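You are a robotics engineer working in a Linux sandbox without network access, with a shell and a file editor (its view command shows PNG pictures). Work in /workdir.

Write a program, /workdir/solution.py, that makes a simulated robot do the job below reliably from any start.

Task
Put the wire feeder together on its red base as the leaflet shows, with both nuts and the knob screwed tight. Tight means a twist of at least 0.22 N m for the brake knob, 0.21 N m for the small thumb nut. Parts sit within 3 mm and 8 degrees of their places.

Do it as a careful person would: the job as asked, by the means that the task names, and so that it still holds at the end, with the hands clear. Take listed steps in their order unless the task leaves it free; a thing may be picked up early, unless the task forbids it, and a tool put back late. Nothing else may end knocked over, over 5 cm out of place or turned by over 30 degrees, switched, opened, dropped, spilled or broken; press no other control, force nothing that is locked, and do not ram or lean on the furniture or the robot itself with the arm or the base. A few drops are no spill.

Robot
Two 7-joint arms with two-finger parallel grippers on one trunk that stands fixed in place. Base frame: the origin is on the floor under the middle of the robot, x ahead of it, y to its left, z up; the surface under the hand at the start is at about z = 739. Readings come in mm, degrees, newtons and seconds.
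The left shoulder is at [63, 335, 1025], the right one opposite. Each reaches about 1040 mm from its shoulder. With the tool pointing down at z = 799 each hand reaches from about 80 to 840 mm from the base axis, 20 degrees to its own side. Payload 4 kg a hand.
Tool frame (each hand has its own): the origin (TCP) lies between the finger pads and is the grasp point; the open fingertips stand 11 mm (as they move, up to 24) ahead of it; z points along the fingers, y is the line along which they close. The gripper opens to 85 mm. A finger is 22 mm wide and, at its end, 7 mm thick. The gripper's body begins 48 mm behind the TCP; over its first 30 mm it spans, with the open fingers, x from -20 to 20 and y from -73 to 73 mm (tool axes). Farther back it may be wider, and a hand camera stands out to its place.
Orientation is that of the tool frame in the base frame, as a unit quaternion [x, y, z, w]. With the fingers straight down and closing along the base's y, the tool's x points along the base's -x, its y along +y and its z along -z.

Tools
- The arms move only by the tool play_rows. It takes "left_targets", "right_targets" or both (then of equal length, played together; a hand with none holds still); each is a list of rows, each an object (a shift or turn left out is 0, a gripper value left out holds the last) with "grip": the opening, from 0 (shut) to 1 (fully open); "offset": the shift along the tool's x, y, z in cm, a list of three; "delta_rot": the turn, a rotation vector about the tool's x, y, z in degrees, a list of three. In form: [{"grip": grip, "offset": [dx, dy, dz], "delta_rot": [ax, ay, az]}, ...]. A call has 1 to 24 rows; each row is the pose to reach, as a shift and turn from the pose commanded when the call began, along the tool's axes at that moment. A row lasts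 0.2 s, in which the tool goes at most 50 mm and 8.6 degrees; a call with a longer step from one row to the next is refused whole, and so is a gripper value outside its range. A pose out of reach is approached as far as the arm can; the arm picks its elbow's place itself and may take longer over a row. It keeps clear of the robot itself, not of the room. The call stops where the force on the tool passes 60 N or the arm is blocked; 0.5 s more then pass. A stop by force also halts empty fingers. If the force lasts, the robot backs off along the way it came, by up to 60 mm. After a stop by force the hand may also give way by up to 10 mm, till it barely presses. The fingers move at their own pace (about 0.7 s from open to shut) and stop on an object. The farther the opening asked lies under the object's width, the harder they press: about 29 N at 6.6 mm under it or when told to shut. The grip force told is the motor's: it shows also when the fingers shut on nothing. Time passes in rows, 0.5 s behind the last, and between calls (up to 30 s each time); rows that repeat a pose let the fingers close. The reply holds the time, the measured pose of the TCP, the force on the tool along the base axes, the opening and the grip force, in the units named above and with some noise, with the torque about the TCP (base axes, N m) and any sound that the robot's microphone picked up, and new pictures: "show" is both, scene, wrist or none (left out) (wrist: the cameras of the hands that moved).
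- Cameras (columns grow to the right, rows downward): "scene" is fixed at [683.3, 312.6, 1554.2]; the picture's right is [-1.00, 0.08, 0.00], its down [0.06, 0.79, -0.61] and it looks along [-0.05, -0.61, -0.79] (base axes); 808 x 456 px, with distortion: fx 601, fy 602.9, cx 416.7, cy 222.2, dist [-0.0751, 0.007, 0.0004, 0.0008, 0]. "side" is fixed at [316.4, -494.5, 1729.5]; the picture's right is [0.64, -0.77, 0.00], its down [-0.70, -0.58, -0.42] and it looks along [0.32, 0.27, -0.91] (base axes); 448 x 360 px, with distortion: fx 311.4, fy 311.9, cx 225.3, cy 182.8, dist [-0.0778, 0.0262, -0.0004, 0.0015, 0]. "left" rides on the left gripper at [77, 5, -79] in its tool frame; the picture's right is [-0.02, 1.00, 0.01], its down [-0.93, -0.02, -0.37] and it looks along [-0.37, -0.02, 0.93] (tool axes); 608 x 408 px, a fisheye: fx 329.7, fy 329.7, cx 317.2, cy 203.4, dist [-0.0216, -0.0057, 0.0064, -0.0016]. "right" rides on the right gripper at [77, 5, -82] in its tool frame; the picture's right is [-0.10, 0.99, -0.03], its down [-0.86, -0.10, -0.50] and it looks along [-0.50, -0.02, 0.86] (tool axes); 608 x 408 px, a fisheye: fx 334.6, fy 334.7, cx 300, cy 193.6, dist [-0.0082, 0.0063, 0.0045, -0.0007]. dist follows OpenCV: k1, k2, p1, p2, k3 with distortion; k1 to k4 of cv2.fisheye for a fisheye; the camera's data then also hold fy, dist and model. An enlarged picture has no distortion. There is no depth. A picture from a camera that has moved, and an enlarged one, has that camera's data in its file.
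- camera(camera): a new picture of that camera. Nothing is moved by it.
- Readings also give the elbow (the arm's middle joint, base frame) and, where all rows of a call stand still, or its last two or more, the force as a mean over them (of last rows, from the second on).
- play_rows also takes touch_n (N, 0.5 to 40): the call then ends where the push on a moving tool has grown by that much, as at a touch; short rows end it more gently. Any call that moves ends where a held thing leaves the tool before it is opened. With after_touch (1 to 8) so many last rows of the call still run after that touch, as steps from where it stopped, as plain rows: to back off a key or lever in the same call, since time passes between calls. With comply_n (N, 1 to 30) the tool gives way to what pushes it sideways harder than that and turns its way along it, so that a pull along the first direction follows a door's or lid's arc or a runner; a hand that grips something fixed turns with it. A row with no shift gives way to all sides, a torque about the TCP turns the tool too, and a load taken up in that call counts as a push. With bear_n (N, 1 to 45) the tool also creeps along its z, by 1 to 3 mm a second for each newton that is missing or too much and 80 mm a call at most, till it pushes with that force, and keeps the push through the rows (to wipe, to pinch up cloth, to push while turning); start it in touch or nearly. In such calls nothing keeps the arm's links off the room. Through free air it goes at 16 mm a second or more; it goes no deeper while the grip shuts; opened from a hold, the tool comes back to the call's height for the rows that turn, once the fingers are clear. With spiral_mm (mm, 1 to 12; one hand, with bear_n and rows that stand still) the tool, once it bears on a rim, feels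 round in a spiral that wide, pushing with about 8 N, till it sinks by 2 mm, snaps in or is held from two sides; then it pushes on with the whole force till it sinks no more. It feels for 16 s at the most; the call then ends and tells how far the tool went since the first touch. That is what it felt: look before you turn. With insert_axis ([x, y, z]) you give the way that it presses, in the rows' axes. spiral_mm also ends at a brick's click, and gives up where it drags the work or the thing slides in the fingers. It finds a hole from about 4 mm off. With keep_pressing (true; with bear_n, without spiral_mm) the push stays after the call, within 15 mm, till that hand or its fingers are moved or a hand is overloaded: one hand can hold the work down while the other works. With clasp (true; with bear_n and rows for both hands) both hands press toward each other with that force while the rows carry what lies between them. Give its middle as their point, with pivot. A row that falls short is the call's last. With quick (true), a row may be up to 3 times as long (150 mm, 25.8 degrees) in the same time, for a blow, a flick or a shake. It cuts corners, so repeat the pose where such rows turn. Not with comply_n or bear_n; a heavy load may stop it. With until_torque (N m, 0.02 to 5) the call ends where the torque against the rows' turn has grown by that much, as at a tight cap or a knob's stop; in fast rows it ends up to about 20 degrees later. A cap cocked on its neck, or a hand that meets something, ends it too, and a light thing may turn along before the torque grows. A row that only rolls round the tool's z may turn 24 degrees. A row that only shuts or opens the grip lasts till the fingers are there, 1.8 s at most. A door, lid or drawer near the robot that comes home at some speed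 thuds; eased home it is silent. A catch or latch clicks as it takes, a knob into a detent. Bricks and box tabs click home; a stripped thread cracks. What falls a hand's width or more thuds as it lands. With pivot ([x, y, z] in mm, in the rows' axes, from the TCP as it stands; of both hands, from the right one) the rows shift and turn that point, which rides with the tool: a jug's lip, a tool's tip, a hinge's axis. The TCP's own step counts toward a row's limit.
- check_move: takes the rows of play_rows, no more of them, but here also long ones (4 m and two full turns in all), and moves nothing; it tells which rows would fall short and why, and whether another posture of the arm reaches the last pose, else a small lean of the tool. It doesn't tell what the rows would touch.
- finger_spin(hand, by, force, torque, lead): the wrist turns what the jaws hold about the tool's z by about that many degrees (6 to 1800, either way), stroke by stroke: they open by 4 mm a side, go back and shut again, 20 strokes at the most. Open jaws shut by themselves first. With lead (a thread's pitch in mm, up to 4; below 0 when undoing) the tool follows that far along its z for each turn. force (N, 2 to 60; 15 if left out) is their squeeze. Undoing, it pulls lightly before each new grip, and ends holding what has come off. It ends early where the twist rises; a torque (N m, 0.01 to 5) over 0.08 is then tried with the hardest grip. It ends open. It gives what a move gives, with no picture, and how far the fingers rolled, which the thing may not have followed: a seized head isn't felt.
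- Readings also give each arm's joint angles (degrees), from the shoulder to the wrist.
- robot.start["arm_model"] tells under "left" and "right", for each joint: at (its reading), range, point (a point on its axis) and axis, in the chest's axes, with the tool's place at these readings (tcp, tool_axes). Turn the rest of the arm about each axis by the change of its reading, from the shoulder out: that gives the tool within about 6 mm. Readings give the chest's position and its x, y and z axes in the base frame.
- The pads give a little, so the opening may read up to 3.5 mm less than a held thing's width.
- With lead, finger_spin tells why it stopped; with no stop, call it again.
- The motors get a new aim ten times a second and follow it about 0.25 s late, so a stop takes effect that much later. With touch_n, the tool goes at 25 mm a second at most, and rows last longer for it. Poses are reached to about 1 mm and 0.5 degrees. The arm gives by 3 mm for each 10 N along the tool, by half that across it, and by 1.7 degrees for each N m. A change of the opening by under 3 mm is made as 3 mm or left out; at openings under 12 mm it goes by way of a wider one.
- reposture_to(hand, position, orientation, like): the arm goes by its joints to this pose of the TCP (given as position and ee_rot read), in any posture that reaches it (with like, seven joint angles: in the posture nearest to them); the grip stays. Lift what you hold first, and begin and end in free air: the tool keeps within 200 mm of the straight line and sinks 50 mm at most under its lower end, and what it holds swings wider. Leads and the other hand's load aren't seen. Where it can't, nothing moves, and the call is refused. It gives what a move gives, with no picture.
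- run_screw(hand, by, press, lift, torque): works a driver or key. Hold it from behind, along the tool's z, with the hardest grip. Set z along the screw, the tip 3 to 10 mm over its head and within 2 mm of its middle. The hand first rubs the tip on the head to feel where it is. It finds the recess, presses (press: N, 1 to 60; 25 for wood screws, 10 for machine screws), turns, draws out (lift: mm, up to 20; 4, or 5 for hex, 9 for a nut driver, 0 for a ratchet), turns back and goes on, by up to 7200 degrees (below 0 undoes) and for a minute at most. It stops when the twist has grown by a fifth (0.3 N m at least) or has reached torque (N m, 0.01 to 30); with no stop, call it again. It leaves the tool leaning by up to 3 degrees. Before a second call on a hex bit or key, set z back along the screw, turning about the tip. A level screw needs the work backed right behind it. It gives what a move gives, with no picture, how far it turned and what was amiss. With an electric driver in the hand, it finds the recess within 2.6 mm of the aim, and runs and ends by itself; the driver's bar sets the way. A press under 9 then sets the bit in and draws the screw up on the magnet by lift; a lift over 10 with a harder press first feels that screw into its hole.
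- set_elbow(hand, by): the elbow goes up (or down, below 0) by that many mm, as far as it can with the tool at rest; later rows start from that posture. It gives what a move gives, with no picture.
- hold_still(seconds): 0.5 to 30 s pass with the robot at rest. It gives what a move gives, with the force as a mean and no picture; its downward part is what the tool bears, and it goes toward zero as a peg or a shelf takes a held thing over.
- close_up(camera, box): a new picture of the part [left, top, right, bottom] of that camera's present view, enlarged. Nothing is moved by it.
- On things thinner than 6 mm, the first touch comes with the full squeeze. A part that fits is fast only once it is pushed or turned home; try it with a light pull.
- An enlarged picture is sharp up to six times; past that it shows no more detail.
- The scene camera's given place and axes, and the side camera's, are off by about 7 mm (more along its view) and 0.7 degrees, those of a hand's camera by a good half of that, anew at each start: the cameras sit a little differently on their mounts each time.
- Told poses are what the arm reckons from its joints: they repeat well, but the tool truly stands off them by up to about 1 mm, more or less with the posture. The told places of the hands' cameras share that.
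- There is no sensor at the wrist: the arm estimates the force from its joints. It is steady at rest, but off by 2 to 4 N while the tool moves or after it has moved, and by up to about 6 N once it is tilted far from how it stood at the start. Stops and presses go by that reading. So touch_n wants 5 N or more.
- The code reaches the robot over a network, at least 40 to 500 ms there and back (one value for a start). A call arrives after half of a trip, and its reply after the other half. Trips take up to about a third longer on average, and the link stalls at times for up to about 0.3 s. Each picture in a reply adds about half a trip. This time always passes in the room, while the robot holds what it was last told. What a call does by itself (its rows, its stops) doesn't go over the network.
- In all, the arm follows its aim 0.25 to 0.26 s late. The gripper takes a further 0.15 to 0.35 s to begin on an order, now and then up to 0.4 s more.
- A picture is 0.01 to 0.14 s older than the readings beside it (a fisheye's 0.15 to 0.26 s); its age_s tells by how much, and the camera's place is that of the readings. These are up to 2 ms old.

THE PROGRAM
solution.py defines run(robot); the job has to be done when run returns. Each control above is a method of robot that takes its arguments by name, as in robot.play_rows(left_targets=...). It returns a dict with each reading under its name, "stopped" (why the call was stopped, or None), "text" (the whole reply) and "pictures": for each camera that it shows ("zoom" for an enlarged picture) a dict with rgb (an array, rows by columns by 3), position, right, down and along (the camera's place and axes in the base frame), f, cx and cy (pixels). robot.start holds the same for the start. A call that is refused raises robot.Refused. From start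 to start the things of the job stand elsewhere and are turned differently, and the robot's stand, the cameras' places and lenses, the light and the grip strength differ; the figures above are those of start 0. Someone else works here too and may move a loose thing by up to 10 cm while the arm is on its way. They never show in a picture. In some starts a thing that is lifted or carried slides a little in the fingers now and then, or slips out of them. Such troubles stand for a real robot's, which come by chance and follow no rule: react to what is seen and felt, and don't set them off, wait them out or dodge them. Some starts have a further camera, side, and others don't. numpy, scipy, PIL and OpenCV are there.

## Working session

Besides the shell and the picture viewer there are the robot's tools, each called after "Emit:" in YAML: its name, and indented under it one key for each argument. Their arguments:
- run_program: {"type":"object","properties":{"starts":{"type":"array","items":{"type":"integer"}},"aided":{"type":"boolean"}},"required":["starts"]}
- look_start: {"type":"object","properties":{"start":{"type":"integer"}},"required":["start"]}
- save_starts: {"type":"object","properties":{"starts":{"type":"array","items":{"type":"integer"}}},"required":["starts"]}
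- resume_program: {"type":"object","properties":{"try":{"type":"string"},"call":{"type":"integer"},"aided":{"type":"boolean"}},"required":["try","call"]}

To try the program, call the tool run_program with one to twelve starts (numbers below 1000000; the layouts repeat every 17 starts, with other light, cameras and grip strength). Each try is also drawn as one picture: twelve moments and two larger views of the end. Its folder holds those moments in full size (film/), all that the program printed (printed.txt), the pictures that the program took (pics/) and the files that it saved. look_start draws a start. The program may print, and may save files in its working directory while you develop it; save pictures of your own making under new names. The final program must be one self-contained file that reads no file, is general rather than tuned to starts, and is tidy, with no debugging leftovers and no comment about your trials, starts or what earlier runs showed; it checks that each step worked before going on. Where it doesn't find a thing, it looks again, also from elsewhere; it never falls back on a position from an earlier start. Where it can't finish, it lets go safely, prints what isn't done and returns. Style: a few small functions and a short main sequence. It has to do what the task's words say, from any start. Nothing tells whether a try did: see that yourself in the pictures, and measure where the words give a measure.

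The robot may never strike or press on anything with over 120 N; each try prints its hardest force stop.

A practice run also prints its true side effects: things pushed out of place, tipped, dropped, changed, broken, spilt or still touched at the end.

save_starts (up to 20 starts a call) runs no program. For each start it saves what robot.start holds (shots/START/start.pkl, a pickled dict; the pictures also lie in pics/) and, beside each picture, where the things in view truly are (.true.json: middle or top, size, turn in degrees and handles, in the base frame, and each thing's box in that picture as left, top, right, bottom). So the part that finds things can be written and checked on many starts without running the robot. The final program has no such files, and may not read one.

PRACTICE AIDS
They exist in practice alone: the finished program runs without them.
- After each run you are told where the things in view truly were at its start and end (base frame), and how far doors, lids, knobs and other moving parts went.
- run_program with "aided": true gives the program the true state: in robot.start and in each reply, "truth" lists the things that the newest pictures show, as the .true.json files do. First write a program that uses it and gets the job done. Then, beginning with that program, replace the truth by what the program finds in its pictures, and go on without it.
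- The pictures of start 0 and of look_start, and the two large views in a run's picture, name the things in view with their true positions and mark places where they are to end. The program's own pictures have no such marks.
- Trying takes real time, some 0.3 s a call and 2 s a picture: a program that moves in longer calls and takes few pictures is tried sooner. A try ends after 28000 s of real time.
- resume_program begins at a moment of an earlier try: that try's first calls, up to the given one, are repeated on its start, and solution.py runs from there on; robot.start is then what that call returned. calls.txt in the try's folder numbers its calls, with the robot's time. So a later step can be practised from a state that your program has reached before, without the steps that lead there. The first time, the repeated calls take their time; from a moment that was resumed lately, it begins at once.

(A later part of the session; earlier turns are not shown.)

Emit:
run_program:
  starts: [102,103,104,105,106,107,108,109,110]

```text
start 102: the program ran to its end; ended at 1639 s after 833 calls; force stops 0; side effects: none; picture: runs/046_start102/film.png
truly, at the start (base frame, mm): feeder base middle [590.0, -281.0, 776.0], turned -102.0 degrees; cork brake ring middle [347.0, -423.0, 744.0], turned 24.0 degrees; feed spool middle [472.0, -200.0, 754.0], turned 144.0 degrees; wide pressure ring middle [725.0, -140.0, 744.0], turned -93.0 degrees; brass bush middle [898.0, -39.0, 744.0], turned 69.0 degrees; grooved roller middle [709.0, -262.0, 745.0], turned -45.0 degrees; brass bush middle [601.0, -31.0, 744.0], turned 10.0 degrees; grooved roller middle [727.0, -512.0, 745.0], turned 156.0 degrees; brass bush middle [640.0, -75.0, 744.0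], turned 81.0 degrees; grooved roller middle [633.0, -592.0, 745.0], turned 120.0 degrees; brass bush middle [473.0, -509.0, 744.0], turned -50.0 degrees; grooved roller middle [602.0, -559.0, 745.0], turned -139.0 degrees; brass bush middle [838.0, -50.0, 744.0], turned -97.0 degrees; grooved roller middle [498.0, -540.0, 745.0], turned 80.0 degrees; wire guide middle [725.0, -18.0, 756.0], turned 47.0 degrees; wire guide middle [720.0, -185.0, 756.0], turned -156.0 degrees
truly, at the end (base frame, mm): feeder base middle [589.0, -280.0, 776.0], turned -103.0 degrees; cork brake ring middle [610.0, -187.0, 754.0], turned 57.0 degrees; feed spool middle [610.0, -187.0, 773.0], turned 156.0 degrees; wide pressure ring middle [610.0, -187.0, 793.0], turned -31.0 degrees; brass bush middle [583.0, -359.0, 754.0], turned 49.0 degrees; grooved roller middle [566.0, -334.0, 765.0], turned 18.0 degrees; brass bush middle [574.0, -295.0, 754.0], turned 26.0 degrees; grooved roller middle [584.0, -359.0, 765.0], turned 152.0 degrees; brass bush middle [592.0, -320.0, 754.0], turned 63.0 degrees; grooved roller middle [592.0, -320.0, 765.0], turned 54.0 degrees; brass bush middle [601.0, -280.0, 754.0], turned -24.0 degrees; grooved roller middle [574.0, -295.0, 765.0], turned -114.0 degrees; brass bush middle [565.0, -334.0, 754.0], turned -104.0 degrees; grooved roller middle [601.0, -280.0, 765.0], turned 105.0 degrees; wire guide middle [563.0, -399.0, 766.0], turned 77.0 degrees; wire guide middle [599.0, -235.0, 766.0], turned -103.0 degrees
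Setback: the brass bush is not where it was seen.
The feeder is put together and tight.
fitted 19 calls 833 time 1639.2 elbow 168

start 103: the program ran to its end; ended at 1594 s after 829 calls; force stops 0; side effects: none; picture: runs/046_start103/film.png
truly, at the start (base frame, mm): feeder base middle [542.0, -265.0, 784.0], turned -1.0 degrees; cork brake ring middle [383.0, -464.0, 754.0], turned 164.0 degrees; feed spool middle [786.0, -72.0, 764.0], turned 67.0 degrees; wide pressure ring middle [555.0, -475.0, 754.0], turned -59.0 degrees; brass bush middle [713.0, -129.0, 755.0], turned 84.0 degrees; grooved roller middle [887.0, -39.0, 756.0], turned -159.0 degrees; brass bush middle [696.0, -47.0, 755.0], turned 140.0 degrees; grooved roller middle [745.0, -508.0, 756.0], turned 101.0 degrees; brass bush middle [743.0, -284.0, 755.0], turned -139.0 degrees; grooved roller middle [650.0, -158.0, 756.0], turned 150.0 degrees; brass bush middle [778.0, -419.0, 755.0], turned -104.0 degrees; grooved roller middle [461.0, -366.0, 756.0], turned 76.0 degrees; brass bush middle [658.0, -481.0, 755.0], turned 135.0 degrees; grooved roller middle [649.0, -385.0, 756.0], turned 63.0 degrees; wire guide middle [750.0, -203.0, 766.0], turned 146.0 degrees; wire guide middle [983.0, -30.0, 766.0], turned -153.0 degrees
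truly, at the end (base frame, mm): feeder base middle [541.0, -263.0, 784.0], turned -1.0 degrees; cork brake ring middle [450.0, -260.0, 764.0], turned -144.0 degrees; feed spool middle [450.0, -260.0, 782.0], turned 56.0 degrees; wide pressure ring middle [450.0, -260.0, 801.0], turned 30.0 degrees; brass bush middle [558.0, -274.0, 764.0], turned 67.0 degrees; grooved roller middle [615.0, -253.0, 775.0], turned -115.0 degrees; brass bush middle [596.0, -275.0, 764.0], turned 118.0 degrees; grooved roller middle [596.0, -275.0, 775.0], turned 102.0 degrees; brass bush middle [577.0, -252.0, 764.0], turned -142.0 degrees; grooved roller middle [577.0, -252.0, 775.0], turned 147.0 degrees; brass bush middle [615.0, -253.0, 764.0], turned -41.0 degrees; grooved roller middle [539.0, -252.0, 775.0], turned 21.0 degrees; brass bush middle [539.0, -251.0, 764.0], turned 175.0 degrees; grooved roller middle [558.0, -274.0, 775.0], turned 48.0 degrees; wire guide middle [497.0, -261.0, 776.0], turned 179.0 degrees; wire guide middle [657.0, -265.0, 776.0], turned 179.0 degrees
The feeder is put together and tight.
fitted 19 calls 829 time 1593.9 elbow 136

start 104: the program ran to its end; ended at 1571 s after 815 calls; force stops 0; side effects: none; picture: runs/046_start104/film.png
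truly, at the start (base frame, mm): feeder base middle [685.0, -219.0, 774.0], turned -102.0 degrees; cork brake ring middle [827.0, 41.0, 742.0], turned -14.0 degrees; feed spool middle [741.0, 2.0, 752.0], turned -108.0 degrees; wide pressure ring middle [554.0, -81.0, 742.0], turned 121.0 degrees; brass bush middle [503.0, -461.0, 742.0], turned 45.0 degrees; grooved roller middle [659.0, -412.0, 743.0], turned -10.0 degrees; brass bush middle [654.0, 94.0, 742.0], turned -53.0 degrees; grooved roller middle [764.0, -310.0, 743.0], turned 21.0 degrees; brass bush middle [763.0, -261.0, 742.0], turned -42.0 degrees; grooved roller middle [537.0, -318.0, 743.0], turned 109.0 degrees; brass bush middle [550.0, -531.0, 742.0], turned -119.0 degrees; grooved roller middle [709.0, -431.0, 743.0], turned -167.0 degrees; brass bush middle [484.0, -277.0, 742.0], turned 120.0 degrees; grooved roller middle [529.0, -244.0, 743.0], turned -103.0 degrees; wire guide middle [607.0, -141.0, 754.0], turned -120.0 degrees; wire guide middle [568.0, -292.0, 754.0], turned -118.0 degrees
truly, at the end (base frame, mm): feeder base middle [685.0, -219.0, 774.0], turned -102.0 degrees; cork brake ring middle [705.0, -124.0, 752.0], turned -17.0 degrees; feed spool middle [705.0, -124.0, 772.0], turned -97.0 degrees; wide pressure ring middle [704.0, -125.0, 792.0], turned 177.0 degrees; brass bush middle [670.0, -234.0, 752.0], turned 108.0 degrees; grooved roller middle [689.0, -259.0, 764.0], turned 90.0 degrees; brass bush middle [681.0, -299.0, 752.0], turned -88.0 degrees; grooved roller middle [681.0, -299.0, 764.0], turned -21.0 degrees; grooved roller middle [670.0, -234.0, 764.0], turned 165.0 degrees; brass bush middle [689.0, -260.0, 752.0], turned -93.0 degrees; grooved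 roller middle [662.0, -274.0, 764.0], turned -96.0 degrees; brass bush middle [697.0, -219.0, 752.0], turned 116.0 degrees; grooved roller middle [697.0, -219.0, 764.0], turned -100.0 degrees; wire guide middle [660.0, -340.0, 765.0], turned -102.0 degrees; wire guide middle [695.0, -173.0, 765.0], turned -101.0 degrees; roller cover middle [673.0, -257.0, 775.0], turned -102.0 degrees
The feeder is put together and tight.
fitted 19 calls 815 time 1570.5 elbow 142

start 105: the program ran to its end; ended at 1949 s after 997 calls; force stops 0; side effects: none; picture: runs/046_start105/film.png
truly, at the start (base frame, mm): feeder base middle [571.0, -40.0, 773.0], turned -8.0 degrees; cork brake ring middle [665.0, -149.0, 739.0], turned -126.0 degrees; feed spool middle [740.0, 312.0, 750.0], turned 97.0 degrees; wide pressure ring middle [764.0, -219.0, 739.0], turned -19.0 degrees; brass bush middle [640.0, 203.0, 739.0], turned -69.0 degrees; grooved roller middle [614.0, 290.0, 740.0], turned 180.0 degrees; brass bush middle [841.0, -201.0, 739.0], turned 140.0 degrees; grooved roller middle [599.0, -249.0, 740.0], turned 142.0 degrees; brass bush middle [724.0, -257.0, 739.0], turned 122.0 degrees; grooved roller middle [535.0, -253.0, 740.0], turned 93.0 degrees; brass bush middle [766.0, 155.0, 739.0], turned -134.0 degrees; grooved roller middle [655.0, -296.0, 740.0], turned 163.0 degrees; brass bush middle [578.0, 166.0, 739.0], turned -142.0 degrees; grooved roller middle [772.0, 87.0, 740.0], turned -156.0 degrees; wire guide middle [510.0, 231.0, 752.0], turned 98.0 degrees; wire guide middle [734.0, 227.0, 752.0], turned -154.0 degrees
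truly, at the end (base frame, mm): feeder base middle [571.0, -39.0, 773.0], turned -8.0 degrees; cork brake ring middle [470.0, -25.0, 750.0], turned -150.0 degrees; feed spool middle [470.0, -25.0, 771.0], turned 89.0 degrees; wide pressure ring middle [470.0, -25.0, 792.0], turned 70.0 degrees; brass bush middle [613.0, -32.0, 750.0], turned -92.0 degrees; grooved roller middle [656.0, -38.0, 762.0], turned -176.0 degrees; brass bush middle [631.0, -60.0, 750.0], turned 44.0 degrees; grooved roller middle [588.0, -54.0, 762.0], turned 114.0 degrees; brass bush middle [571.0, -26.0, 750.0], turned 161.0 degrees; grooved roller middle [570.0, -26.0, 762.0], turned 169.0 degrees; brass bush middle [656.0, -38.0, 750.0], turned -119.0 degrees; grooved roller middle [613.0, -32.0, 762.0], turned 164.0 degrees; brass bush middle [588.0, -54.0, 750.0], turned -166.0 degrees; grooved roller middle [631.0, -60.0, 762.0], turned 147.0 degrees; wire guide middle [522.0, -32.0, 763.0], turned 172.0 degrees; wire guide middle [701.0, -57.0, 763.0], turned 172.0 degrees
Setback: the fingers did not get hold of the brass bush.
Setback: the arm was stopped: stopped (right hand): the held thing left the tool; the commanded pose is now the measured one.
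The feeder is put together and tight.
fitted 19 calls 997 time 1948.6 elbow 139

start 106: the program ran to its end; ended at 1572 s after 817 calls; force stops 0; side effects: none; picture: runs/046_start106/film.png
truly, at the start (base frame, mm): feeder base middle [583.0, -213.0, 775.0], turned -86.0 degrees; cork brake ring middle [764.0, -63.0, 743.0], turned -76.0 degrees; feed spool middle [471.0, -150.0, 754.0], turned 105.0 degrees; wide pressure ring middle [550.0, -463.0, 743.0], turned 41.0 degrees; brass bush middle [740.0, -8.0, 744.0], turned -7.0 degrees; grooved roller middle [644.0, -499.0, 745.0], turned -29.0 degrees; brass bush middle [750.0, -624.0, 744.0], turned 50.0 degrees; grooved roller middle [684.0, -195.0, 745.0], turned 170.0 degrees; brass bush middle [630.0, -21.0, 744.0], turned -92.0 degrees; grooved roller middle [593.0, -500.0, 745.0], turned 91.0 degrees; brass bush middle [626.0, -457.0, 744.0], turned -116.0 degrees; grooved roller middle [557.0, 22.0, 745.0], turned -14.0 degrees; brass bush middle [388.0, -380.0, 744.0], turned 170.0 degrees; grooved roller middle [539.0, -409.0, 745.0], turned 167.0 degrees; wire guide middle [779.0, -22.0, 756.0], turned 71.0 degrees; wire guide middle [692.0, -42.0, 756.0], turned -26.0 degrees
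truly, at the end (base frame, mm): feeder base middle [582.0, -213.0, 775.0], turned -86.0 degrees; cork brake ring middle [576.0, -117.0, 753.0], turned -67.0 degrees; feed spool middle [576.0, -117.0, 773.0], turned 123.0 degrees; wide pressure ring middle [575.0, -117.0, 793.0], turned 139.0 degrees; brass bush middle [600.0, -290.0, 754.0], turned -5.0 degrees; grooved roller middle [597.0, -250.0, 765.0], turned -86.0 degrees; brass bush middle [575.0, -271.0, 754.0], turned 127.0 degrees; grooved roller middle [600.0, -290.0, 765.0], turned 135.0 degrees; brass bush middle [597.0, -250.0, 754.0], turned -116.0 degrees; grooved roller middle [572.0, -231.0, 765.0], turned -177.0 degrees; brass bush middle [572.0, -231.0, 754.0], turned -27.0 degrees; grooved roller middle [575.0, -271.0, 765.0], turned 28.0 degrees; brass bush middle [594.0, -209.0, 754.0], turned 151.0 degrees; grooved roller middle [594.0, -209.0, 765.0], turned -133.0 degrees; wire guide middle [592.0, -335.0, 766.0], turned -86.0 degrees; wire guide middle [579.0, -165.0, 766.0], turned -86.0 degrees
The feeder is put together and tight.
fitted 19 calls 817 time 1571.7 elbow 171

start 107: the program ran to its end; ended at 1673 s after 831 calls; force stops 0; side effects: none; picture: runs/046_start107/film.png
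truly, at the start (base frame, mm): feeder base middle [587.0, -121.0, 771.0], turned -95.0 degrees; cork brake ring middle [758.0, -41.0, 738.0], turned -60.0 degrees; feed spool middle [884.0, 82.0, 749.0], turned -144.0 degrees; wide pressure ring middle [580.0, -352.0, 738.0], turned -13.0 degrees; brass bush middle [697.0, 89.0, 739.0], turned 83.0 degrees; grooved roller middle [568.0, -490.0, 740.0], turned 8.0 degrees; brass bush middle [633.0, -363.0, 739.0], turned -91.0 degrees; grooved roller middle [776.0, -97.0, 740.0], turned 113.0 degrees; brass bush middle [641.0, -427.0, 739.0], turned -124.0 degrees; grooved roller middle [702.0, -333.0, 740.0], turned -163.0 degrees; brass bush middle [590.0, -436.0, 739.0], turned 25.0 degrees; grooved roller middle [442.0, -124.0, 740.0], turned -180.0 degrees; brass bush middle [523.0, -316.0, 739.0], turned 31.0 degrees; grooved roller middle [504.0, 21.0, 740.0], turned 124.0 degrees; wire guide middle [459.0, -77.0, 751.0], turned 179.0 degrees; wire guide middle [773.0, 36.0, 751.0], turned -77.0 degrees
truly, at the end (base frame, mm): feeder base middle [586.0, -120.0, 771.0], turned -96.0 degrees; cork brake ring middle [595.0, -25.0, 748.0], turned -58.0 degrees; feed spool middle [596.0, -24.0, 768.0], turned -104.0 degrees; wide pressure ring middle [595.0, -24.0, 788.0], turned 73.0 degrees; brass bush middle [590.0, -199.0, 749.0], turned 59.0 degrees; grooved roller middle [572.0, -136.0, 760.0], turned 34.0 degrees; brass bush middle [594.0, -159.0, 749.0], turned -78.0 degrees; grooved roller middle [590.0, -200.0, 760.0], turned 113.0 degrees; brass bush middle [569.0, -177.0, 749.0], turned -90.0 degrees; grooved roller middle [569.0, -177.0, 760.0], turned -131.0 degrees; brass bush middle [573.0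, -136.0, 749.0], turned 88.0 degrees; grooved roller middle [598.0, -118.0, 760.0], turned 175.0 degrees; brass bush middle [598.0, -119.0, 749.0], turned 55.0 degrees; grooved roller middle [594.0, -159.0, 760.0], turned -173.0 degrees; wire guide middle [590.0, -73.0, 761.0], turned -96.0 degrees; wire guide middle [574.0, -243.0, 761.0], turned -96.0 degrees
The feeder is put together and tight.
fitted 19 calls 831 time 1672.9 elbow 136

start 108: the program ran to its end; ended at 2074 s after 880 calls; force stops 0; side effects: none; picture: runs/046_start108/film.png
truly, at the start (base frame, mm): feeder base middle [483.0, -82.0, 788.0], turned 43.0 degrees; cork brake ring middle [828.0, -362.0, 753.0], turned 19.0 degrees; feed spool middle [580.0, 207.0, 765.0], turned -146.0 degrees; wide pressure ring middle [785.0, -318.0, 753.0], turned -79.0 degrees; brass bush middle [674.0, 292.0, 754.0], turned 102.0 degrees; grooved roller middle [632.0, -299.0, 755.0], turned 132.0 degrees; brass bush middle [757.0, 274.0, 754.0], turned 117.0 degrees; grooved roller middle [521.0, -297.0, 755.0], turned -161.0 degrees; brass bush middle [702.0, -395.0, 754.0], turned 167.0 degrees; grooved roller middle [566.0, 146.0, 755.0], turned 172.0 degrees; brass bush middle [559.0, -262.0, 754.0], turned 29.0 degrees; grooved roller middle [696.0, 177.0, 755.0], turned 16.0 degrees; brass bush middle [807.0, -206.0, 754.0], turned 74.0 degrees; grooved roller middle [728.0, -197.0, 755.0], turned -178.0 degrees; wire guide middle [763.0, 37.0, 767.0], turned 159.0 degrees; wire guide middle [746.0, -125.0, 767.0], turned 173.0 degrees
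truly, at the end (base frame, mm): feeder base middle [482.0, -81.0, 788.0], turned 43.0 degrees; cork brake ring middle [407.0, -152.0, 764.0], turned 78.0 degrees; feed spool middle [407.0, -152.0, 785.0], turned -164.0 degrees; wide pressure ring middle [408.0, -151.0, 806.0], turned 12.0 degrees; brass bush middle [536.0, -48.0, 765.0], turned 98.0 degrees; grooved roller middle [504.0, -77.0, 777.0], turned 160.0 degrees; brass bush middle [535.0, -15.0, 765.0], turned 91.0 degrees; grooved roller middle [472.0, -74.0, 777.0], turned 174.0 degrees; brass bush middle [505.0, -77.0, 765.0], turned 106.0 degrees; grooved roller middle [536.0, -47.0, 777.0], turned 154.0 degrees; brass bush middle [472.0, -74.0, 765.0], turned 80.0 degrees; grooved roller middle [535.0, -15.0, 777.0], turned 82.0 degrees; brass bush middle [504.0, -44.0, 765.0], turned 102.0 degrees; grooved roller middle [503.0, -44.0, 777.0], turned -128.0 degrees; wire guide middle [579.0, 9.0, 778.0], turned 43.0 degrees; wire guide middle [445.0, -116.0, 778.0], turned -137.0 degrees
The feeder is put together and tight.
fitted 19 calls 880 time 2074.2 elbow 138

start 109: the program ran to its end; ended at 1662 s after 838 calls; force stops 0; side effects: none; picture: runs/046_start109/film.png
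truly, at the start (base frame, mm): feeder base middle [665.0, -55.0, 778.0], turned -72.0 degrees; cork brake ring middle [647.0, -253.0, 746.0], turned -174.0 degrees; feed spool middle [569.0, -107.0, 756.0], turned 140.0 degrees; wide pressure ring middle [640.0, 262.0, 746.0], turned -8.0 degrees; brass bush middle [437.0, 45.0, 746.0], turned -177.0 degrees; grooved roller middle [526.0, 212.0, 747.0], turned 59.0 degrees; brass bush middle [484.0, -168.0, 746.0], turned -48.0 degrees; grooved roller middle [518.0, -257.0, 747.0], turned 88.0 degrees; brass bush middle [589.0, -279.0, 746.0], turned 131.0 degrees; grooved roller middle [465.0, -128.0, 747.0], turned -173.0 degrees; brass bush middle [734.0, -207.0, 746.0], turned -73.0 degrees; grooved roller middle [893.0, -354.0, 747.0], turned -17.0 degrees; brass bush middle [764.0, -98.0, 746.0], turned -29.0 degrees; grooved roller middle [738.0, 240.0, 747.0], turned -143.0 degrees; wire guide middle [689.0, 208.0, 758.0], turned -120.0 degrees; wire guide middle [551.0, -10.0, 758.0], turned -121.0 degrees
truly, at the end (base frame, mm): feeder base middle [665.0, -55.0, 778.0], turned -72.0 degrees; cork brake ring middle [635.0, 38.0, 756.0], turned -165.0 degrees; feed spool middle [635.0, 37.0, 776.0], turned -179.0 degrees; wide pressure ring middle [634.0, 37.0, 796.0], turned 34.0 degrees; brass bush middle [689.0, -88.0, 756.0], turned 156.0 degrees; grooved roller middle [688.0, -89.0, 768.0], turned -44.0 degrees; brass bush middle [676.0, -49.0, 756.0], turned -84.0 degrees; grooved roller middle [659.0, -76.0, 768.0], turned 173.0 degrees; brass bush middle [659.0, -76.0, 756.0], turned -159.0 degrees; grooved roller middle [676.0, -49.0, 768.0], turned -163.0 degrees; brass bush middle [672.0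, -115.0, 756.0], turned 50.0 degrees; grooved roller middle [672.0, -115.0, 768.0], turned 92.0 degrees; brass bush middle [701.0, -127.0, 756.0], turned -25.0 degrees; grooved roller middle [701.0, -127.0, 768.0], turned 165.0 degrees; wire guide middle [703.0, -174.0, 769.0], turned 108.0 degrees; wire guide middle [650.0, -9.0, 769.0], turned -72.0 degrees
The feeder is put together and tight.
fitted 19 calls 838 time 1661.6 elbow 125

start 110: the program ran to its end; ended at 1501 s after 779 calls; force stops 0; side effects: none; picture: runs/046_start110/film.png
truly, at the start (base frame, mm): feeder base middle [553.0, -213.0, 772.0], turned -94.0 degrees; cork brake ring middle [560.0, -13.0, 741.0], turned -86.0 degrees; feed spool middle [451.0, -279.0, 751.0], turned -155.0 degrees; wide pressure ring middle [661.0, -210.0, 741.0], turned -18.0 degrees; brass bush middle [725.0, -205.0, 741.0], turned -96.0 degrees; grooved roller middle [719.0, -133.0, 742.0], turned -95.0 degrees; brass bush middle [750.0, -321.0, 741.0], turned -106.0 degrees; grooved roller middle [353.0, -519.0, 742.0], turned 114.0 degrees; brass bush middle [447.0, -507.0, 741.0], turned 89.0 degrees; grooved roller middle [378.0, 142.0, 742.0], turned 30.0 degrees; brass bush middle [736.0, -103.0, 741.0], turned -163.0 degrees; grooved roller middle [423.0, -380.0, 742.0], turned -24.0 degrees; brass bush middle [509.0, -532.0, 741.0], turned -46.0 degrees; grooved roller middle [664.0, 12.0, 742.0], turned 70.0 degrees; wire guide middle [698.0, -83.0, 753.0], turned -108.0 degrees; wire guide middle [687.0, -329.0, 753.0], turned -4.0 degrees
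truly, at the end (base frame, mm): feeder base middle [551.0, -212.0, 772.0], turned -94.0 degrees; cork brake ring middle [558.0, -118.0, 751.0], turned -89.0 degrees; feed spool middle [558.0, -118.0, 770.0], turned -123.0 degrees; wide pressure ring middle [557.0, -118.0, 790.0], turned 59.0 degrees; brass bush middle [560.0, -250.0, 751.0], turned -113.0 degrees; grooved roller middle [535.0, -268.0, 762.0], turned -1.0 degrees; grooved roller middle [563.0, -210.0, 762.0], turned 79.0 degrees; brass bush middle [563.0, -210.0, 751.0], turned 128.0 degrees; grooved roller middle [560.0, -250.0, 762.0], turned -101.0 degrees; brass bush middle [557.0, -290.0, 751.0], turned 179.0 degrees; grooved roller middle [539.0, -229.0, 762.0], turned 17.0 degrees; brass bush middle [538.0, -228.0, 751.0], turned 31.0 degrees; grooved roller middle [557.0, -290.0, 762.0], turned 5.0 degrees; wire guide middle [543.0, -333.0, 763.0], turned -94.0 degrees; wire guide middle [554.0, -166.0, 763.0], turned 86.0 degrees; roller cover middle [544.0, -249.0, 773.0], turned -94.0 degrees
Setback: the thumb nut is not where it was seen.
The feeder is put together and tight.
fitted 19 calls 779 time 1500.6 elbow 150
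```

```bash
cd /workdir; python3 - <<'E'
import ast,re,collections
s=open('dev/sol.py').read(); t=ast.parse(s)
names=collections.Counter(re.findall(r'[A-Za-z_]\w*',s))
defs=set()
for n in ast.walk(t):
    if isinstance(n,(ast.FunctionDef,ast.ClassDef)): defs.add(n.name)
    if isinstance(n,ast.Name) and isinstance(n.ctx,ast.Store): defs.add(n.id)
    if isinstance(n,ast.Attribute) and isinstance(n.ctx,ast.Store): defs.add(n.attr)
print('unused',[d for d in defs if names[d]<2])
for f in ast.walk(t):
    if isinstance(f,ast.FunctionDef):
        st={n.id for n in ast.walk(f) if isinstance(n,ast.Name) and isinstance(n.ctx,ast.Store)}|{a.arg for a in f.args.args}
        ld={n.id for n in ast.walk(f) if isinstance(n,ast.Name) and isinstance(n.ctx,ast.Load)}
        if st-ld-{'_','self'}: print(f.name,st-ld)
print('longest',sorted(((f.end_lineno-f.lineno,f.name) for f in ast.walk(t) if isinstance(f,ast.FunctionDef)))[-5:], 'max line',max(map(len,s.splitlines())), len(s.splitlines()))
E
grep -nE "#" dev/sol.py | grep -v -- "-----" | grep -v "^1[0-9][0-9]:" | cut -c1-140; grep -nEi "layout|trial|earlier|debug|open\(|truth" dev/sol.py; python3 dev/lg.py '046*' | grep -E "screwed|height|put_on|load d" | awk '{$2="";$3=""; print}' | grep -v "screwed True calls \(9\|1[0-9]\) " | cut -c1-110 | head -24
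```

```text
unused ['__post_init__', 'run']
longest [(19, 'survey'), (22, 'fetch'), (22, 'fit_part'), (25, 'relief'), (27, 'fit_outlines')] max line 152 1545
1027:    offsets: tuple = (0,)   # how far beside the middle of the pads the part lies
1028:    skews: tuple = (0,)     # how far the shutting fingers turn a part with flat sides
1029:    plays: tuple = (14, 8)  # how much wider than the part they come down
1030:    high: bool = False      # whether they may take it near its top
1031:    room: float = 2.5       # the least free space round the hand
GUIDE   height -0.03 sup [0.41] True
GUIDE   height -0.41 sup [0.35] True
ROLLER   put_on: over seat -1.15
ROLLER   put_on: over seat -1.13
ROLLER   load d [-0. -0.07 1.23] [0. 0. 0.] sup [0.5 0.92] w -0.2 None
ROLLER   put_on: over seat -1.21
GUIDE   height 0.41 sup [0.31] True
COVER   put_on: over seat 1.04
NUT   load d [0. 0.09 3.31] [0. -0. -0.] sup [0.98 0.84] w -0.6 None
ROLLER   load d [-0. 0.31 -3.12] [0. 0. -0.] sup [1. 0.88] w -0.3 None
GUIDE   height 0.53 sup [0.34] True
COVER   put_on: over seat 1.0
RING   height 2.62 sup [0.58 0.58] True
GUIDE   height 0.84 sup [0.51] True
ROLLER   load d [-0. 0.14 -2.41] [-0. 0. -0.] sup [0.88 0.99] w -0.5 None
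GUIDE   height 1.52 sup [0.33] True
COVER   load d [0. 0.32 -1.51] [0. 0. -0.] sup [0.81 0.74 0.6] w 1.1 None
COVER   put_on: over seat 1.37
```

Emit:
run_program:
  starts: [111,112,113,114,115,116,117,118]

```text
start 111: the program ran to its end; ended at 1765 s after 863 calls; force stops 0; side effects: none; picture: runs/047_start111/film.png
truly, at the start (base frame, mm): feeder base middle [624.0, -157.0, 769.0], turned -110.0 degrees; cork brake ring middle [770.0, 198.0, 737.0], turned 9.0 degrees; feed spool middle [495.0, 183.0, 748.0], turned -151.0 degrees; wide pressure ring middle [600.0, -421.0, 737.0], turned 39.0 degrees; brass bush middle [634.0, 140.0, 738.0], turned 26.0 degrees; grooved roller middle [690.0, 196.0, 739.0], turned 176.0 degrees; brass bush middle [796.0, -299.0, 738.0], turned -90.0 degrees; grooved roller middle [460.0, -396.0, 739.0], turned -104.0 degrees; brass bush middle [723.0, -371.0, 738.0], turned 15.0 degrees; grooved roller middle [769.0, -127.0, 739.0], turned 52.0 degrees; brass bush middle [788.0, -167.0, 738.0], turned 21.0 degrees; grooved roller middle [458.0, -282.0, 739.0], turned -70.0 degrees; brass bush middle [598.0, -377.0, 738.0], turned -148.0 degrees; grooved roller middle [672.0, -373.0, 739.0], turned 143.0 degrees; wire guide middle [463.0, 35.0, 750.0], turned -76.0 degrees; wire guide middle [574.0, 41.0, 750.0], turned 30.0 degrees
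truly, at the end (base frame, mm): feeder base middle [624.0, -157.0, 769.0], turned -111.0 degrees; cork brake ring middle [657.0, -69.0, 747.0], turned -20.0 degrees; feed spool middle [657.0, -69.0, 766.0], turned 179.0 degrees; wide pressure ring middle [656.0, -69.0, 786.0], turned 133.0 degrees; brass bush middle [593.0, -206.0, 748.0], turned -2.0 degrees; grooved roller middle [607.0, -233.0, 759.0], turned 85.0 degrees; brass bush middle [621.0, -195.0, 748.0], turned -94.0 degrees; grooved roller middle [607.0, -169.0, 759.0], turned -43.0 degrees; brass bush middle [607.0, -169.0, 748.0], turned 54.0 degrees; grooved roller middle [593.0, -206.0, 759.0], turned 90.0 degrees; brass bush middle [607.0, -233.0, 748.0], turned 28.0 degrees; grooved roller middle [635.0, -158.0, 759.0], turned -69.0 degrees; brass bush middle [635.0, -158.0, 748.0], turned -63.0 degrees; grooved roller middle [621.0, -196.0, 759.0], turned -125.0 degrees; wire guide middle [640.0, -114.0, 760.0], turned -111.0 degrees; wire guide middle [581.0, -270.0, 760.0], turned 69.0 degrees
The feeder is put together and tight.
fitted 19 calls 863 time 1764.6 elbow 149

start 112: the program ran to its end; ended at 1676 s after 880 calls; force stops 0; side effects: none; picture: runs/047_start112/film.png
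truly, at the start (base frame, mm): feeder base middle [599.0, -156.0, 774.0], turned 0.0 degrees; cork brake ring middle [577.0, -390.0, 740.0], turned 39.0 degrees; feed spool middle [759.0, 174.0, 751.0], turned -4.0 degrees; wide pressure ring middle [813.0, -311.0, 740.0], turned -177.0 degrees; brass bush middle [811.0, -152.0, 740.0], turned -136.0 degrees; grooved roller middle [752.0, -39.0, 741.0], turned 39.0 degrees; brass bush middle [684.0, -297.0, 740.0], turned -105.0 degrees; grooved roller middle [576.0, 122.0, 741.0], turned -174.0 degrees; brass bush middle [441.0, -306.0, 740.0], turned 85.0 degrees; grooved roller middle [599.0, -47.0, 741.0], turned -169.0 degrees; brass bush middle [409.0, 57.0, 740.0], turned -131.0 degrees; grooved roller middle [504.0, -350.0, 741.0], turned 162.0 degrees; brass bush middle [558.0, 21.0, 740.0], turned 46.0 degrees; grooved roller middle [639.0, -247.0, 741.0], turned 127.0 degrees; wire guide middle [612.0, 69.0, 753.0], turned 178.0 degrees; wire guide middle [706.0, 136.0, 753.0], turned 1.0 degrees
truly, at the end (base frame, mm): feeder base middle [598.0, -156.0, 774.0], turned 0.0 degrees; cork brake ring middle [498.0, -155.0, 750.0], turned 61.0 degrees; feed spool middle [497.0, -155.0, 771.0], turned -31.0 degrees; wide pressure ring middle [497.0, -155.0, 792.0], turned -105.0 degrees; brass bush middle [682.0, -143.0, 751.0], turned -91.0 degrees; grooved roller middle [682.0, -144.0, 763.0], turned 75.0 degrees; brass bush middle [660.0, -168.0, 751.0], turned -106.0 degrees; grooved roller middle [660.0, -168.0, 763.0], turned 96.0 degrees; brass bush middle [596.0, -143.0, 751.0], turned 39.0 degrees; grooved roller middle [639.0, -143.0, 763.0], turned 176.0 degrees; brass bush middle [617.0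, -168.0, 751.0], turned -177.0 degrees; grooved roller middle [596.0, -143.0, 763.0], turned -108.0 degrees; brass bush middle [639.0, -143.0, 751.0], turned 25.0 degrees; grooved roller middle [617.0, -168.0, 763.0], turned 74.0 degrees; wire guide middle [549.0, -155.0, 764.0], turned 180.0 degrees; wire guide middle [729.0, -156.0, 764.0], turned 0.0 degrees
Setback: there is no free way for the hand.
The feeder is put together and tight.
fitted 19 calls 880 time 1675.5 elbow 123

start 113: the program ran to its end; ended at 1621 s after 847 calls; force stops 0; side effects: none; picture: runs/047_start113/film.png
truly, at the start (base frame, mm): feeder base middle [595.0, -152.0, 769.0], turned -97.0 degrees; cork brake ring middle [731.0, -130.0, 736.0], turned -93.0 degrees; feed spool middle [512.0, 157.0, 747.0], turned 9.0 degrees; wide pressure ring middle [421.0, -22.0, 736.0], turned -124.0 degrees; brass bush middle [500.0, -282.0, 737.0], turned 24.0 degrees; grooved roller middle [774.0, -474.0, 738.0], turned 5.0 degrees; brass bush middle [434.0, -178.0, 737.0], turned 44.0 degrees; grooved roller middle [753.0, -306.0, 738.0], turned 87.0 degrees; brass bush middle [447.0, -327.0, 737.0], turned -178.0 degrees; grooved roller middle [750.0, -82.0, 738.0], turned 69.0 degrees; brass bush middle [803.0, -509.0, 737.0], turned -36.0 degrees; grooved roller middle [829.0, 90.0, 738.0], turned 104.0 degrees; brass bush middle [627.0, -477.0, 737.0], turned -88.0 degrees; grooved roller middle [721.0, -387.0, 738.0], turned -114.0 degrees; wire guide middle [770.0, 82.0, 749.0], turned 29.0 degrees; wire guide middle [449.0, -89.0, 749.0], turned 180.0 degrees
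truly, at the end (base frame, mm): feeder base middle [593.0, -151.0, 769.0], turned -97.0 degrees; cork brake ring middle [606.0, -54.0, 747.0], turned -87.0 degrees; feed spool middle [606.0, -54.0, 767.0], turned -2.0 degrees; wide pressure ring middle [605.0, -54.0, 787.0], turned -83.0 degrees; brass bush middle [600.0, -190.0, 747.0], turned 24.0 degrees; grooved roller middle [600.0, -190.0, 759.0], turned 117.0 degrees; brass bush middle [579.0, -167.0, 747.0], turned 73.0 degrees; grooved roller middle [579.0, -167.0, 759.0], turned 6.0 degrees; brass bush middle [605.0, -150.0, 747.0], turned -155.0 degrees; grooved roller middle [574.0, -208.0, 759.0], turned 82.0 degrees; brass bush middle [595.0, -232.0, 747.0], turned -13.0 degrees; grooved roller middle [595.0, -231.0, 759.0], turned 44.0 degrees; brass bush middle [574.0, -208.0, 747.0], turned -54.0 degrees; grooved roller middle [605.0, -150.0, 759.0], turned -83.0 degrees; wire guide middle [577.0, -275.0, 760.0], turned 83.0 degrees; wire guide middle [599.0, -103.0, 760.0], turned -97.0 degrees
The feeder is put together and tight.
fitted 19 calls 847 time 1620.6 elbow 140

start 114: the program ran to its end; ended at 2699 s after 1223 calls; force stops 0; side effects: none; picture: runs/047_start114/film.png
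truly, at the start (base frame, mm): feeder base middle [621.0, -289.0, 779.0], turned -107.0 degrees; cork brake ring middle [514.0, -336.0, 749.0], turned -32.0 degrees; feed spool middle [756.0, -158.0, 759.0], turned -20.0 degrees; wide pressure ring middle [527.0, -87.0, 749.0], turned 65.0 degrees; brass bush middle [476.0, -474.0, 749.0], turned 149.0 degrees; grooved roller middle [695.0, -565.0, 750.0], turned -90.0 degrees; brass bush middle [792.0, -631.0, 749.0], turned -127.0 degrees; grooved roller middle [670.0, -661.0, 750.0], turned 156.0 degrees; brass bush middle [716.0, -257.0, 749.0], turned 94.0 degrees; grooved roller middle [473.0, -378.0, 750.0], turned -118.0 degrees; brass bush middle [738.0, -13.0, 749.0], turned -6.0 degrees; grooved roller middle [652.0, -11.0, 750.0], turned 84.0 degrees; brass bush middle [452.0, -322.0, 749.0], turned -121.0 degrees; grooved roller middle [565.0, -622.0, 750.0], turned 96.0 degrees; wire guide middle [847.0, -142.0, 760.0], turned -88.0 degrees; wire guide middle [728.0, -347.0, 760.0], turned 157.0 degrees
truly, at the end (base frame, mm): feeder base middle [619.0, -287.0, 779.0], turned -108.0 degrees; cork brake ring middle [646.0, -201.0, 758.0], turned -5.0 degrees; feed spool middle [646.0, -201.0, 776.0], turned -3.0 degrees; wide pressure ring middle [647.0, -201.0, 795.0], turned 111.0 degrees; brass bush middle [631.0, -288.0, 759.0], turned 162.0 degrees; grooved roller middle [593.0, -335.0, 769.0], turned -14.0 degrees; brass bush middle [608.0, -360.0, 759.0], turned -122.0 degrees; grooved roller middle [608.0, -360.0, 769.0], turned 65.0 degrees; grooved roller middle [630.0, -287.0, 769.0], turned -116.0 degrees; brass bush middle [592.0, -335.0, 759.0], turned -17.0 degrees; grooved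 roller middle [619.0, -324.0, 769.0], turned -118.0 degrees; brass bush middle [604.0, -299.0, 759.0], turned -127.0 degrees; grooved roller middle [604.0, -299.0, 769.0], turned 62.0 degrees; wire guide middle [585.0, -396.0, 770.0], turned -108.0 degrees; wire guide middle [632.0, -245.0, 770.0], turned -107.0 degrees; roller cover middle [605.0, -319.0, 779.0], turned -108.0 degrees
Setback: the arm was stopped: stopped (right hand): the held thing left the tool; the commanded pose is now the measured one.
Setback: the brass bush does not go on.
Setback: the arm was stopped: stopped (right hand): the held thing left the tool; the commanded pose is now the measured one.
The feeder is put together and tight.
fitted 19 calls 1223 time 2698.7 elbow 146

start 115: the program ran to its end; ended at 2159 s after 956 calls; force stops 0; side effects: none; picture: runs/047_start115/film.png
truly, at the start (base frame, mm): feeder base middle [649.0, -310.0, 772.0], turned -90.0 degrees; cork brake ring middle [778.0, -357.0, 738.0], turned -106.0 degrees; feed spool middle [960.0, -97.0, 750.0], turned 124.0 degrees; wide pressure ring middle [854.0, -673.0, 738.0], turned 126.0 degrees; brass bush middle [480.0, -493.0, 739.0], turned -15.0 degrees; grooved roller middle [624.0, -563.0, 740.0], turned -124.0 degrees; brass bush middle [763.0, -123.0, 739.0], turned 63.0 degrees; grooved roller middle [623.0, -498.0, 740.0], turned -109.0 degrees; brass bush middle [731.0, -513.0, 739.0], turned -147.0 degrees; grooved roller middle [851.0, -93.0, 740.0], turned -100.0 degrees; brass bush middle [560.0, -506.0, 739.0], turned 2.0 degrees; grooved roller middle [754.0, -305.0, 740.0], turned -18.0 degrees; brass bush middle [625.0, -680.0, 739.0], turned 108.0 degrees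; grooved roller middle [556.0, -471.0, 740.0], turned -101.0 degrees; wire guide middle [726.0, -460.0, 752.0], turned -9.0 degrees; wire guide middle [501.0, -158.0, 752.0], turned -44.0 degrees
truly, at the end (base frame, mm): feeder base middle [648.0, -310.0, 772.0], turned -91.0 degrees; cork brake ring middle [650.0, -208.0, 749.0], turned -109.0 degrees; feed spool middle [650.0, -208.0, 770.0], turned 152.0 degrees; wide pressure ring middle [649.0, -209.0, 791.0], turned -147.0 degrees; brass bush middle [661.0, -307.0, 750.0], turned 8.0 degrees; grooved roller middle [661.0, -350.0, 761.0], turned -177.0 degrees; brass bush middle [660.0, -392.0, 750.0], turned 44.0 degrees; grooved roller middle [636.0, -328.0, 761.0], turned 12.0 degrees; brass bush middle [636.0, -370.0, 750.0], turned -74.0 degrees; grooved roller middle [660.0, -392.0, 761.0], turned -132.0 degrees; brass bush middle [636.0, -328.0, 750.0], turned 28.0 degrees; grooved roller middle [635.0, -371.0, 761.0], turned 89.0 degrees; brass bush middle [661.0, -349.0, 750.0], turned 148.0 degrees; grooved roller middle [661.0, -307.0, 761.0], turned -86.0 degrees; wire guide middle [648.0, -439.0, 762.0], turned -91.0 degrees; wire guide middle [649.0, -260.0, 762.0], turned -91.0 degrees
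Setback: the fingers did not get hold of the cork ring.
Setback: the spool is not where it was seen.
The feeder is put together and tight.
fitted 19 calls 956 time 2158.9 elbow 149

start 116: the program ran to its end; ended at 1802 s after 812 calls; force stops 0; side effects: none; picture: runs/047_start116/film.png
truly, at the start (base frame, mm): feeder base middle [622.0, -200.0, 774.0], turned -92.0 degrees; cork brake ring middle [792.0, -69.0, 742.0], turned -101.0 degrees; feed spool middle [761.0, 22.0, 752.0], turned 112.0 degrees; wide pressure ring middle [535.0, -269.0, 742.0], turned -52.0 degrees; brass bush middle [585.0, -369.0, 742.0], turned 124.0 degrees; grooved roller middle [867.0, 93.0, 743.0], turned -135.0 degrees; brass bush middle [418.0, -378.0, 742.0], turned -125.0 degrees; grooved roller middle [644.0, -426.0, 743.0], turned 44.0 degrees; brass bush middle [640.0, -469.0, 742.0], turned -134.0 degrees; grooved roller middle [559.0, 86.0, 743.0], turned -121.0 degrees; brass bush middle [456.0, -362.0, 742.0], turned -59.0 degrees; grooved roller middle [505.0, -81.0, 743.0], turned -22.0 degrees; brass bush middle [436.0, 22.0, 742.0], turned 51.0 degrees; grooved roller middle [881.0, -475.0, 743.0], turned 136.0 degrees; wire guide middle [516.0, 12.0, 755.0], turned 112.0 degrees; wire guide middle [737.0, -391.0, 755.0], turned -9.0 degrees
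truly, at the end (base frame, mm): feeder base middle [621.0, -200.0, 774.0], turned -92.0 degrees; cork brake ring middle [625.0, -101.0, 752.0], turned -94.0 degrees; feed spool middle [625.0, -101.0, 772.0], turned 122.0 degrees; wide pressure ring middle [625.0, -101.0, 792.0], turned 26.0 degrees; brass bush middle [607.0, -259.0, 752.0], turned -124.0 degrees; grooved roller middle [631.0, -281.0, 764.0], turned 168.0 degrees; brass bush middle [634.0, -198.0, 752.0], turned -107.0 degrees; grooved roller middle [609.0, -218.0, 764.0], turned 125.0 degrees; brass bush middle [631.0, -281.0, 752.0], turned -59.0 degrees; grooved roller middle [632.0, -239.0, 764.0], turned 94.0 degrees; brass bush middle [609.0, -218.0, 752.0], turned 6.0 degrees; grooved roller middle [634.0, -197.0, 764.0], turned -39.0 degrees; brass bush middle [632.0, -239.0, 752.0], turned 19.0 degrees; wire guide middle [623.0, -151.0, 765.0], turned 88.0 degrees; wire guide middle [617.0, -326.0, 765.0], turned 88.0 degrees; roller cover middle [615.0, -238.0, 775.0], turned -92.0 degrees
The feeder is put together and tight.
fitted 19 calls 810 time 1801.3 elbow 117

start 117: the program ran to its end; ended at 1682 s after 774 calls; force stops 0; side effects: none; picture: runs/047_start117/film.png
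truly, at the start (base frame, mm): feeder base middle [622.0, -195.0, 783.0], turned -89.0 degrees; cork brake ring middle [869.0, 70.0, 750.0], turned -14.0 degrees; feed spool middle [557.0, 119.0, 761.0], turned -83.0 degrees; wide pressure ring middle [525.0, 28.0, 750.0], turned -109.0 degrees; brass bush middle [771.0, -392.0, 751.0], turned 45.0 degrees; grooved roller middle [477.0, -132.0, 752.0], turned 80.0 degrees; brass bush middle [715.0, -47.0, 751.0], turned -92.0 degrees; grooved roller middle [597.0, -3.0, 752.0], turned -26.0 degrees; brass bush middle [397.0, -416.0, 751.0], turned 85.0 degrees; grooved roller middle [705.0, -156.0, 752.0], turned 114.0 degrees; brass bush middle [681.0, -422.0, 751.0], turned -87.0 degrees; grooved roller middle [461.0, -233.0, 752.0], turned -175.0 degrees; brass bush middle [653.0, -377.0, 751.0], turned 100.0 degrees; grooved roller middle [598.0, -483.0, 752.0], turned 152.0 degrees; wire guide middle [520.0, -116.0, 763.0], turned 168.0 degrees; wire guide middle [659.0, 35.0, 763.0], turned -87.0 degrees
truly, at the end (base frame, mm): feeder base middle [621.0, -194.0, 783.0], turned -89.0 degrees; cork brake ring middle [619.0, -96.0, 761.0], turned 19.0 degrees; feed spool middle [619.0, -95.0, 781.0], turned -77.0 degrees; wide pressure ring middle [619.0, -95.0, 801.0], turned -75.0 degrees; brass bush middle [634.0, -273.0, 761.0], turned 56.0 degrees; grooved roller middle [609.0, -212.0, 773.0], turned 134.0 degrees; brass bush middle [610.0, -253.0, 761.0], turned -85.0 degrees; grooved roller middle [610.0, -253.0, 773.0], turned 20.0 degrees; brass bush middle [633.0, -190.0, 761.0], turned 115.0 degrees; grooved roller middle [634.0, -273.0, 773.0], turned 71.0 degrees; brass bush middle [633.0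, -232.0, 761.0], turned -64.0 degrees; grooved roller middle [633.0, -190.0, 773.0], turned -173.0 degrees; brass bush middle [609.0, -211.0, 761.0], turned 168.0 degrees; grooved roller middle [633.0, -232.0, 773.0], turned 94.0 degrees; wire guide middle [620.0, -145.0, 774.0], turned -89.0 degrees; wire guide middle [623.0, -319.0, 774.0], turned -89.0 degrees
The feeder is put together and tight.
fitted 19 calls 774 time 1681.9 elbow 120

start 118: the program ran to its end; ended at 1732 s after 870 calls; force stops 0; side effects: none; picture: runs/047_start118/film.png
truly, at the start (base frame, mm): feeder base middle [549.0, -204.0, 783.0], turned -75.0 degrees; cork brake ring middle [612.0, -484.0, 750.0], turned 115.0 degrees; feed spool middle [637.0, -35.0, 761.0], turned -16.0 degrees; wide pressure ring middle [674.0, -200.0, 750.0], turned -37.0 degrees; brass bush middle [744.0, -85.0, 750.0], turned -162.0 degrees; grooved roller middle [697.0, 96.0, 751.0], turned 32.0 degrees; brass bush middle [522.0, 119.0, 750.0], turned -119.0 degrees; grooved roller middle [667.0, -286.0, 751.0], turned 56.0 degrees; brass bush middle [628.0, -428.0, 750.0], turned 64.0 degrees; grooved roller middle [567.0, -446.0, 751.0], turned 150.0 degrees; brass bush middle [478.0, -527.0, 750.0], turned -45.0 degrees; grooved roller middle [744.0, -187.0, 751.0], turned -24.0 degrees; brass bush middle [748.0, -428.0, 750.0], turned -30.0 degrees; grooved roller middle [389.0, -80.0, 751.0], turned 1.0 degrees; wire guide middle [712.0, -279.0, 763.0], turned -142.0 degrees; wire guide middle [723.0, 24.0, 763.0], turned 4.0 degrees
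truly, at the end (base frame, mm): feeder base middle [548.0, -203.0, 783.0], turned -76.0 degrees; cork brake ring middle [524.0, -107.0, 760.0], turned 144.0 degrees; feed spool middle [523.0, -107.0, 781.0], turned 16.0 degrees; wide pressure ring middle [523.0, -107.0, 801.0], turned 40.0 degrees; brass bush middle [580.0, -279.0, 761.0], turned 169.0 degrees; grooved roller middle [580.0, -279.0, 772.0], turned -16.0 degrees; brass bush middle [570.0, -238.0, 761.0], turned -150.0 degrees; grooved roller middle [570.0, -239.0, 772.0], turned -12.0 degrees; brass bush middle [541.0, -224.0, 761.0], turned 33.0 degrees; grooved roller middle [541.0, -224.0, 772.0], turned -105.0 degrees; brass bush middle [559.0, -198.0, 761.0], turned 56.0 degrees; grooved roller middle [552.0, -265.0, 772.0], turned -84.0 degrees; brass bush middle [552.0, -264.0, 761.0], turned 157.0 degrees; grooved roller middle [559.0, -197.0, 772.0], turned -22.0 degrees; wire guide middle [536.0, -156.0, 773.0], turned -75.0 degrees; wire guide middle [580.0, -327.0, 773.0], turned -76.0 degrees
Setback: the fingers did not get hold of the brass bush.
The feeder is put together and tight.
fitted 19 calls 869 time 1732.4 elbow 132
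```

```bash
cd /workdir && cp -r src src_v5; grep -B7 -A1 "SETBACK" runs/047_start112/log.txt | grep -v glide | cut -c1-130; python3 dev/lg.py 047_start114 | grep BUSH | grep -v "search.*views: 0.[0-6]" | cut -c1-125 | head -24
```

```text
c363 z82 inspect [776.91 -409.65] moved [1.83 -1.38] up 1 sup [1. 0.94] True
c364 z82 SLIDE [-46.36 12.42] tilt 0
c371 z82 SETBACK there is no free way for the hand [1. 0.94] [1. 0.02 0.02]
  BUSH c71 z19 stop: reposture_to stopped: the held thing left the tool [603.1 -296.1 841.8] [-1.4 1.4 0.9] w 0.0
  BUSH c71 z19 SETBACK the arm was stopped: stopped: the held thing left the tool [0.44] [0.48 0.26]
  BUSH c71 z19 TAKE AGAIN False
  BUSH c116 z33 hunt brass bush strangers 0.08(196,-172) 0.06(261,-106) 0.05(243,-338) 0.05(795,-636)
  BUSH c131 z38 search [622. -288.] 5 views: 0.84 [597. -298.] up 9.5 lean 1
  BUSH c191 z58 search [795. -636.] 5 views: 0.99 [792. -631.] up 0.3 lean 2
  BUSH c228 z66 stop: row 18: TOUCH [606.5 -301.5 789.6] [0.6 -0.3 -0.2] w 13.3
  BUSH c229 z66 stop: row 5: TOUCH [606.5 -301.5 789.6] [1.7 -0.5 -0.6] w 13.3
  BUSH c235 z68 load d [0. -0.01 -1.61] [-0. -0. -0.] sup [0.99 0.88] w 0.0 None
  BUSH c237 z68 stop: row 6: TOUCH [602.8 -301.9 799.1] [-0.8 0.9 -0.2] w 13.3
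  BUSH c238 z68 stop: row 6: TOUCH [603.2 -301.9 798.5] [-1.2 0.9 0.] w 13.3
  BUSH c239 z68 stop: row 10: SANK [606.1 -300.8 788.1] [1.1 0.8 0.6] w 13.3
  BUSH c240 z68 stop: row 5: TOUCH [606.1 -301. 788.1] [0.8 0.9 1.3] w 13.3
  BUSH c242 z68 SETBACK the brass bush does not go on [0.92 0.91 0.58 0.94 0.98 0.98 0.98 0.98 0.98] [0.99 0.88]
  BUSH c242 z68 TAKE AGAIN False
  BUSH c292 z82 hunt brass bush strangers 0.07(195,-171)
  BUSH c307 z87 search [622. -288.] 5 views: 0.83 [596. -297.] up 9.4 lean 1
  BUSH c353 z102 search [861. -348.] 5 views: 0.71 [886. -366.] up 53.4 lean 82
  BUSH c446 z126 put_on: over seat 1.05
  BUSH c505 z137 put_on: over seat 1.02
```

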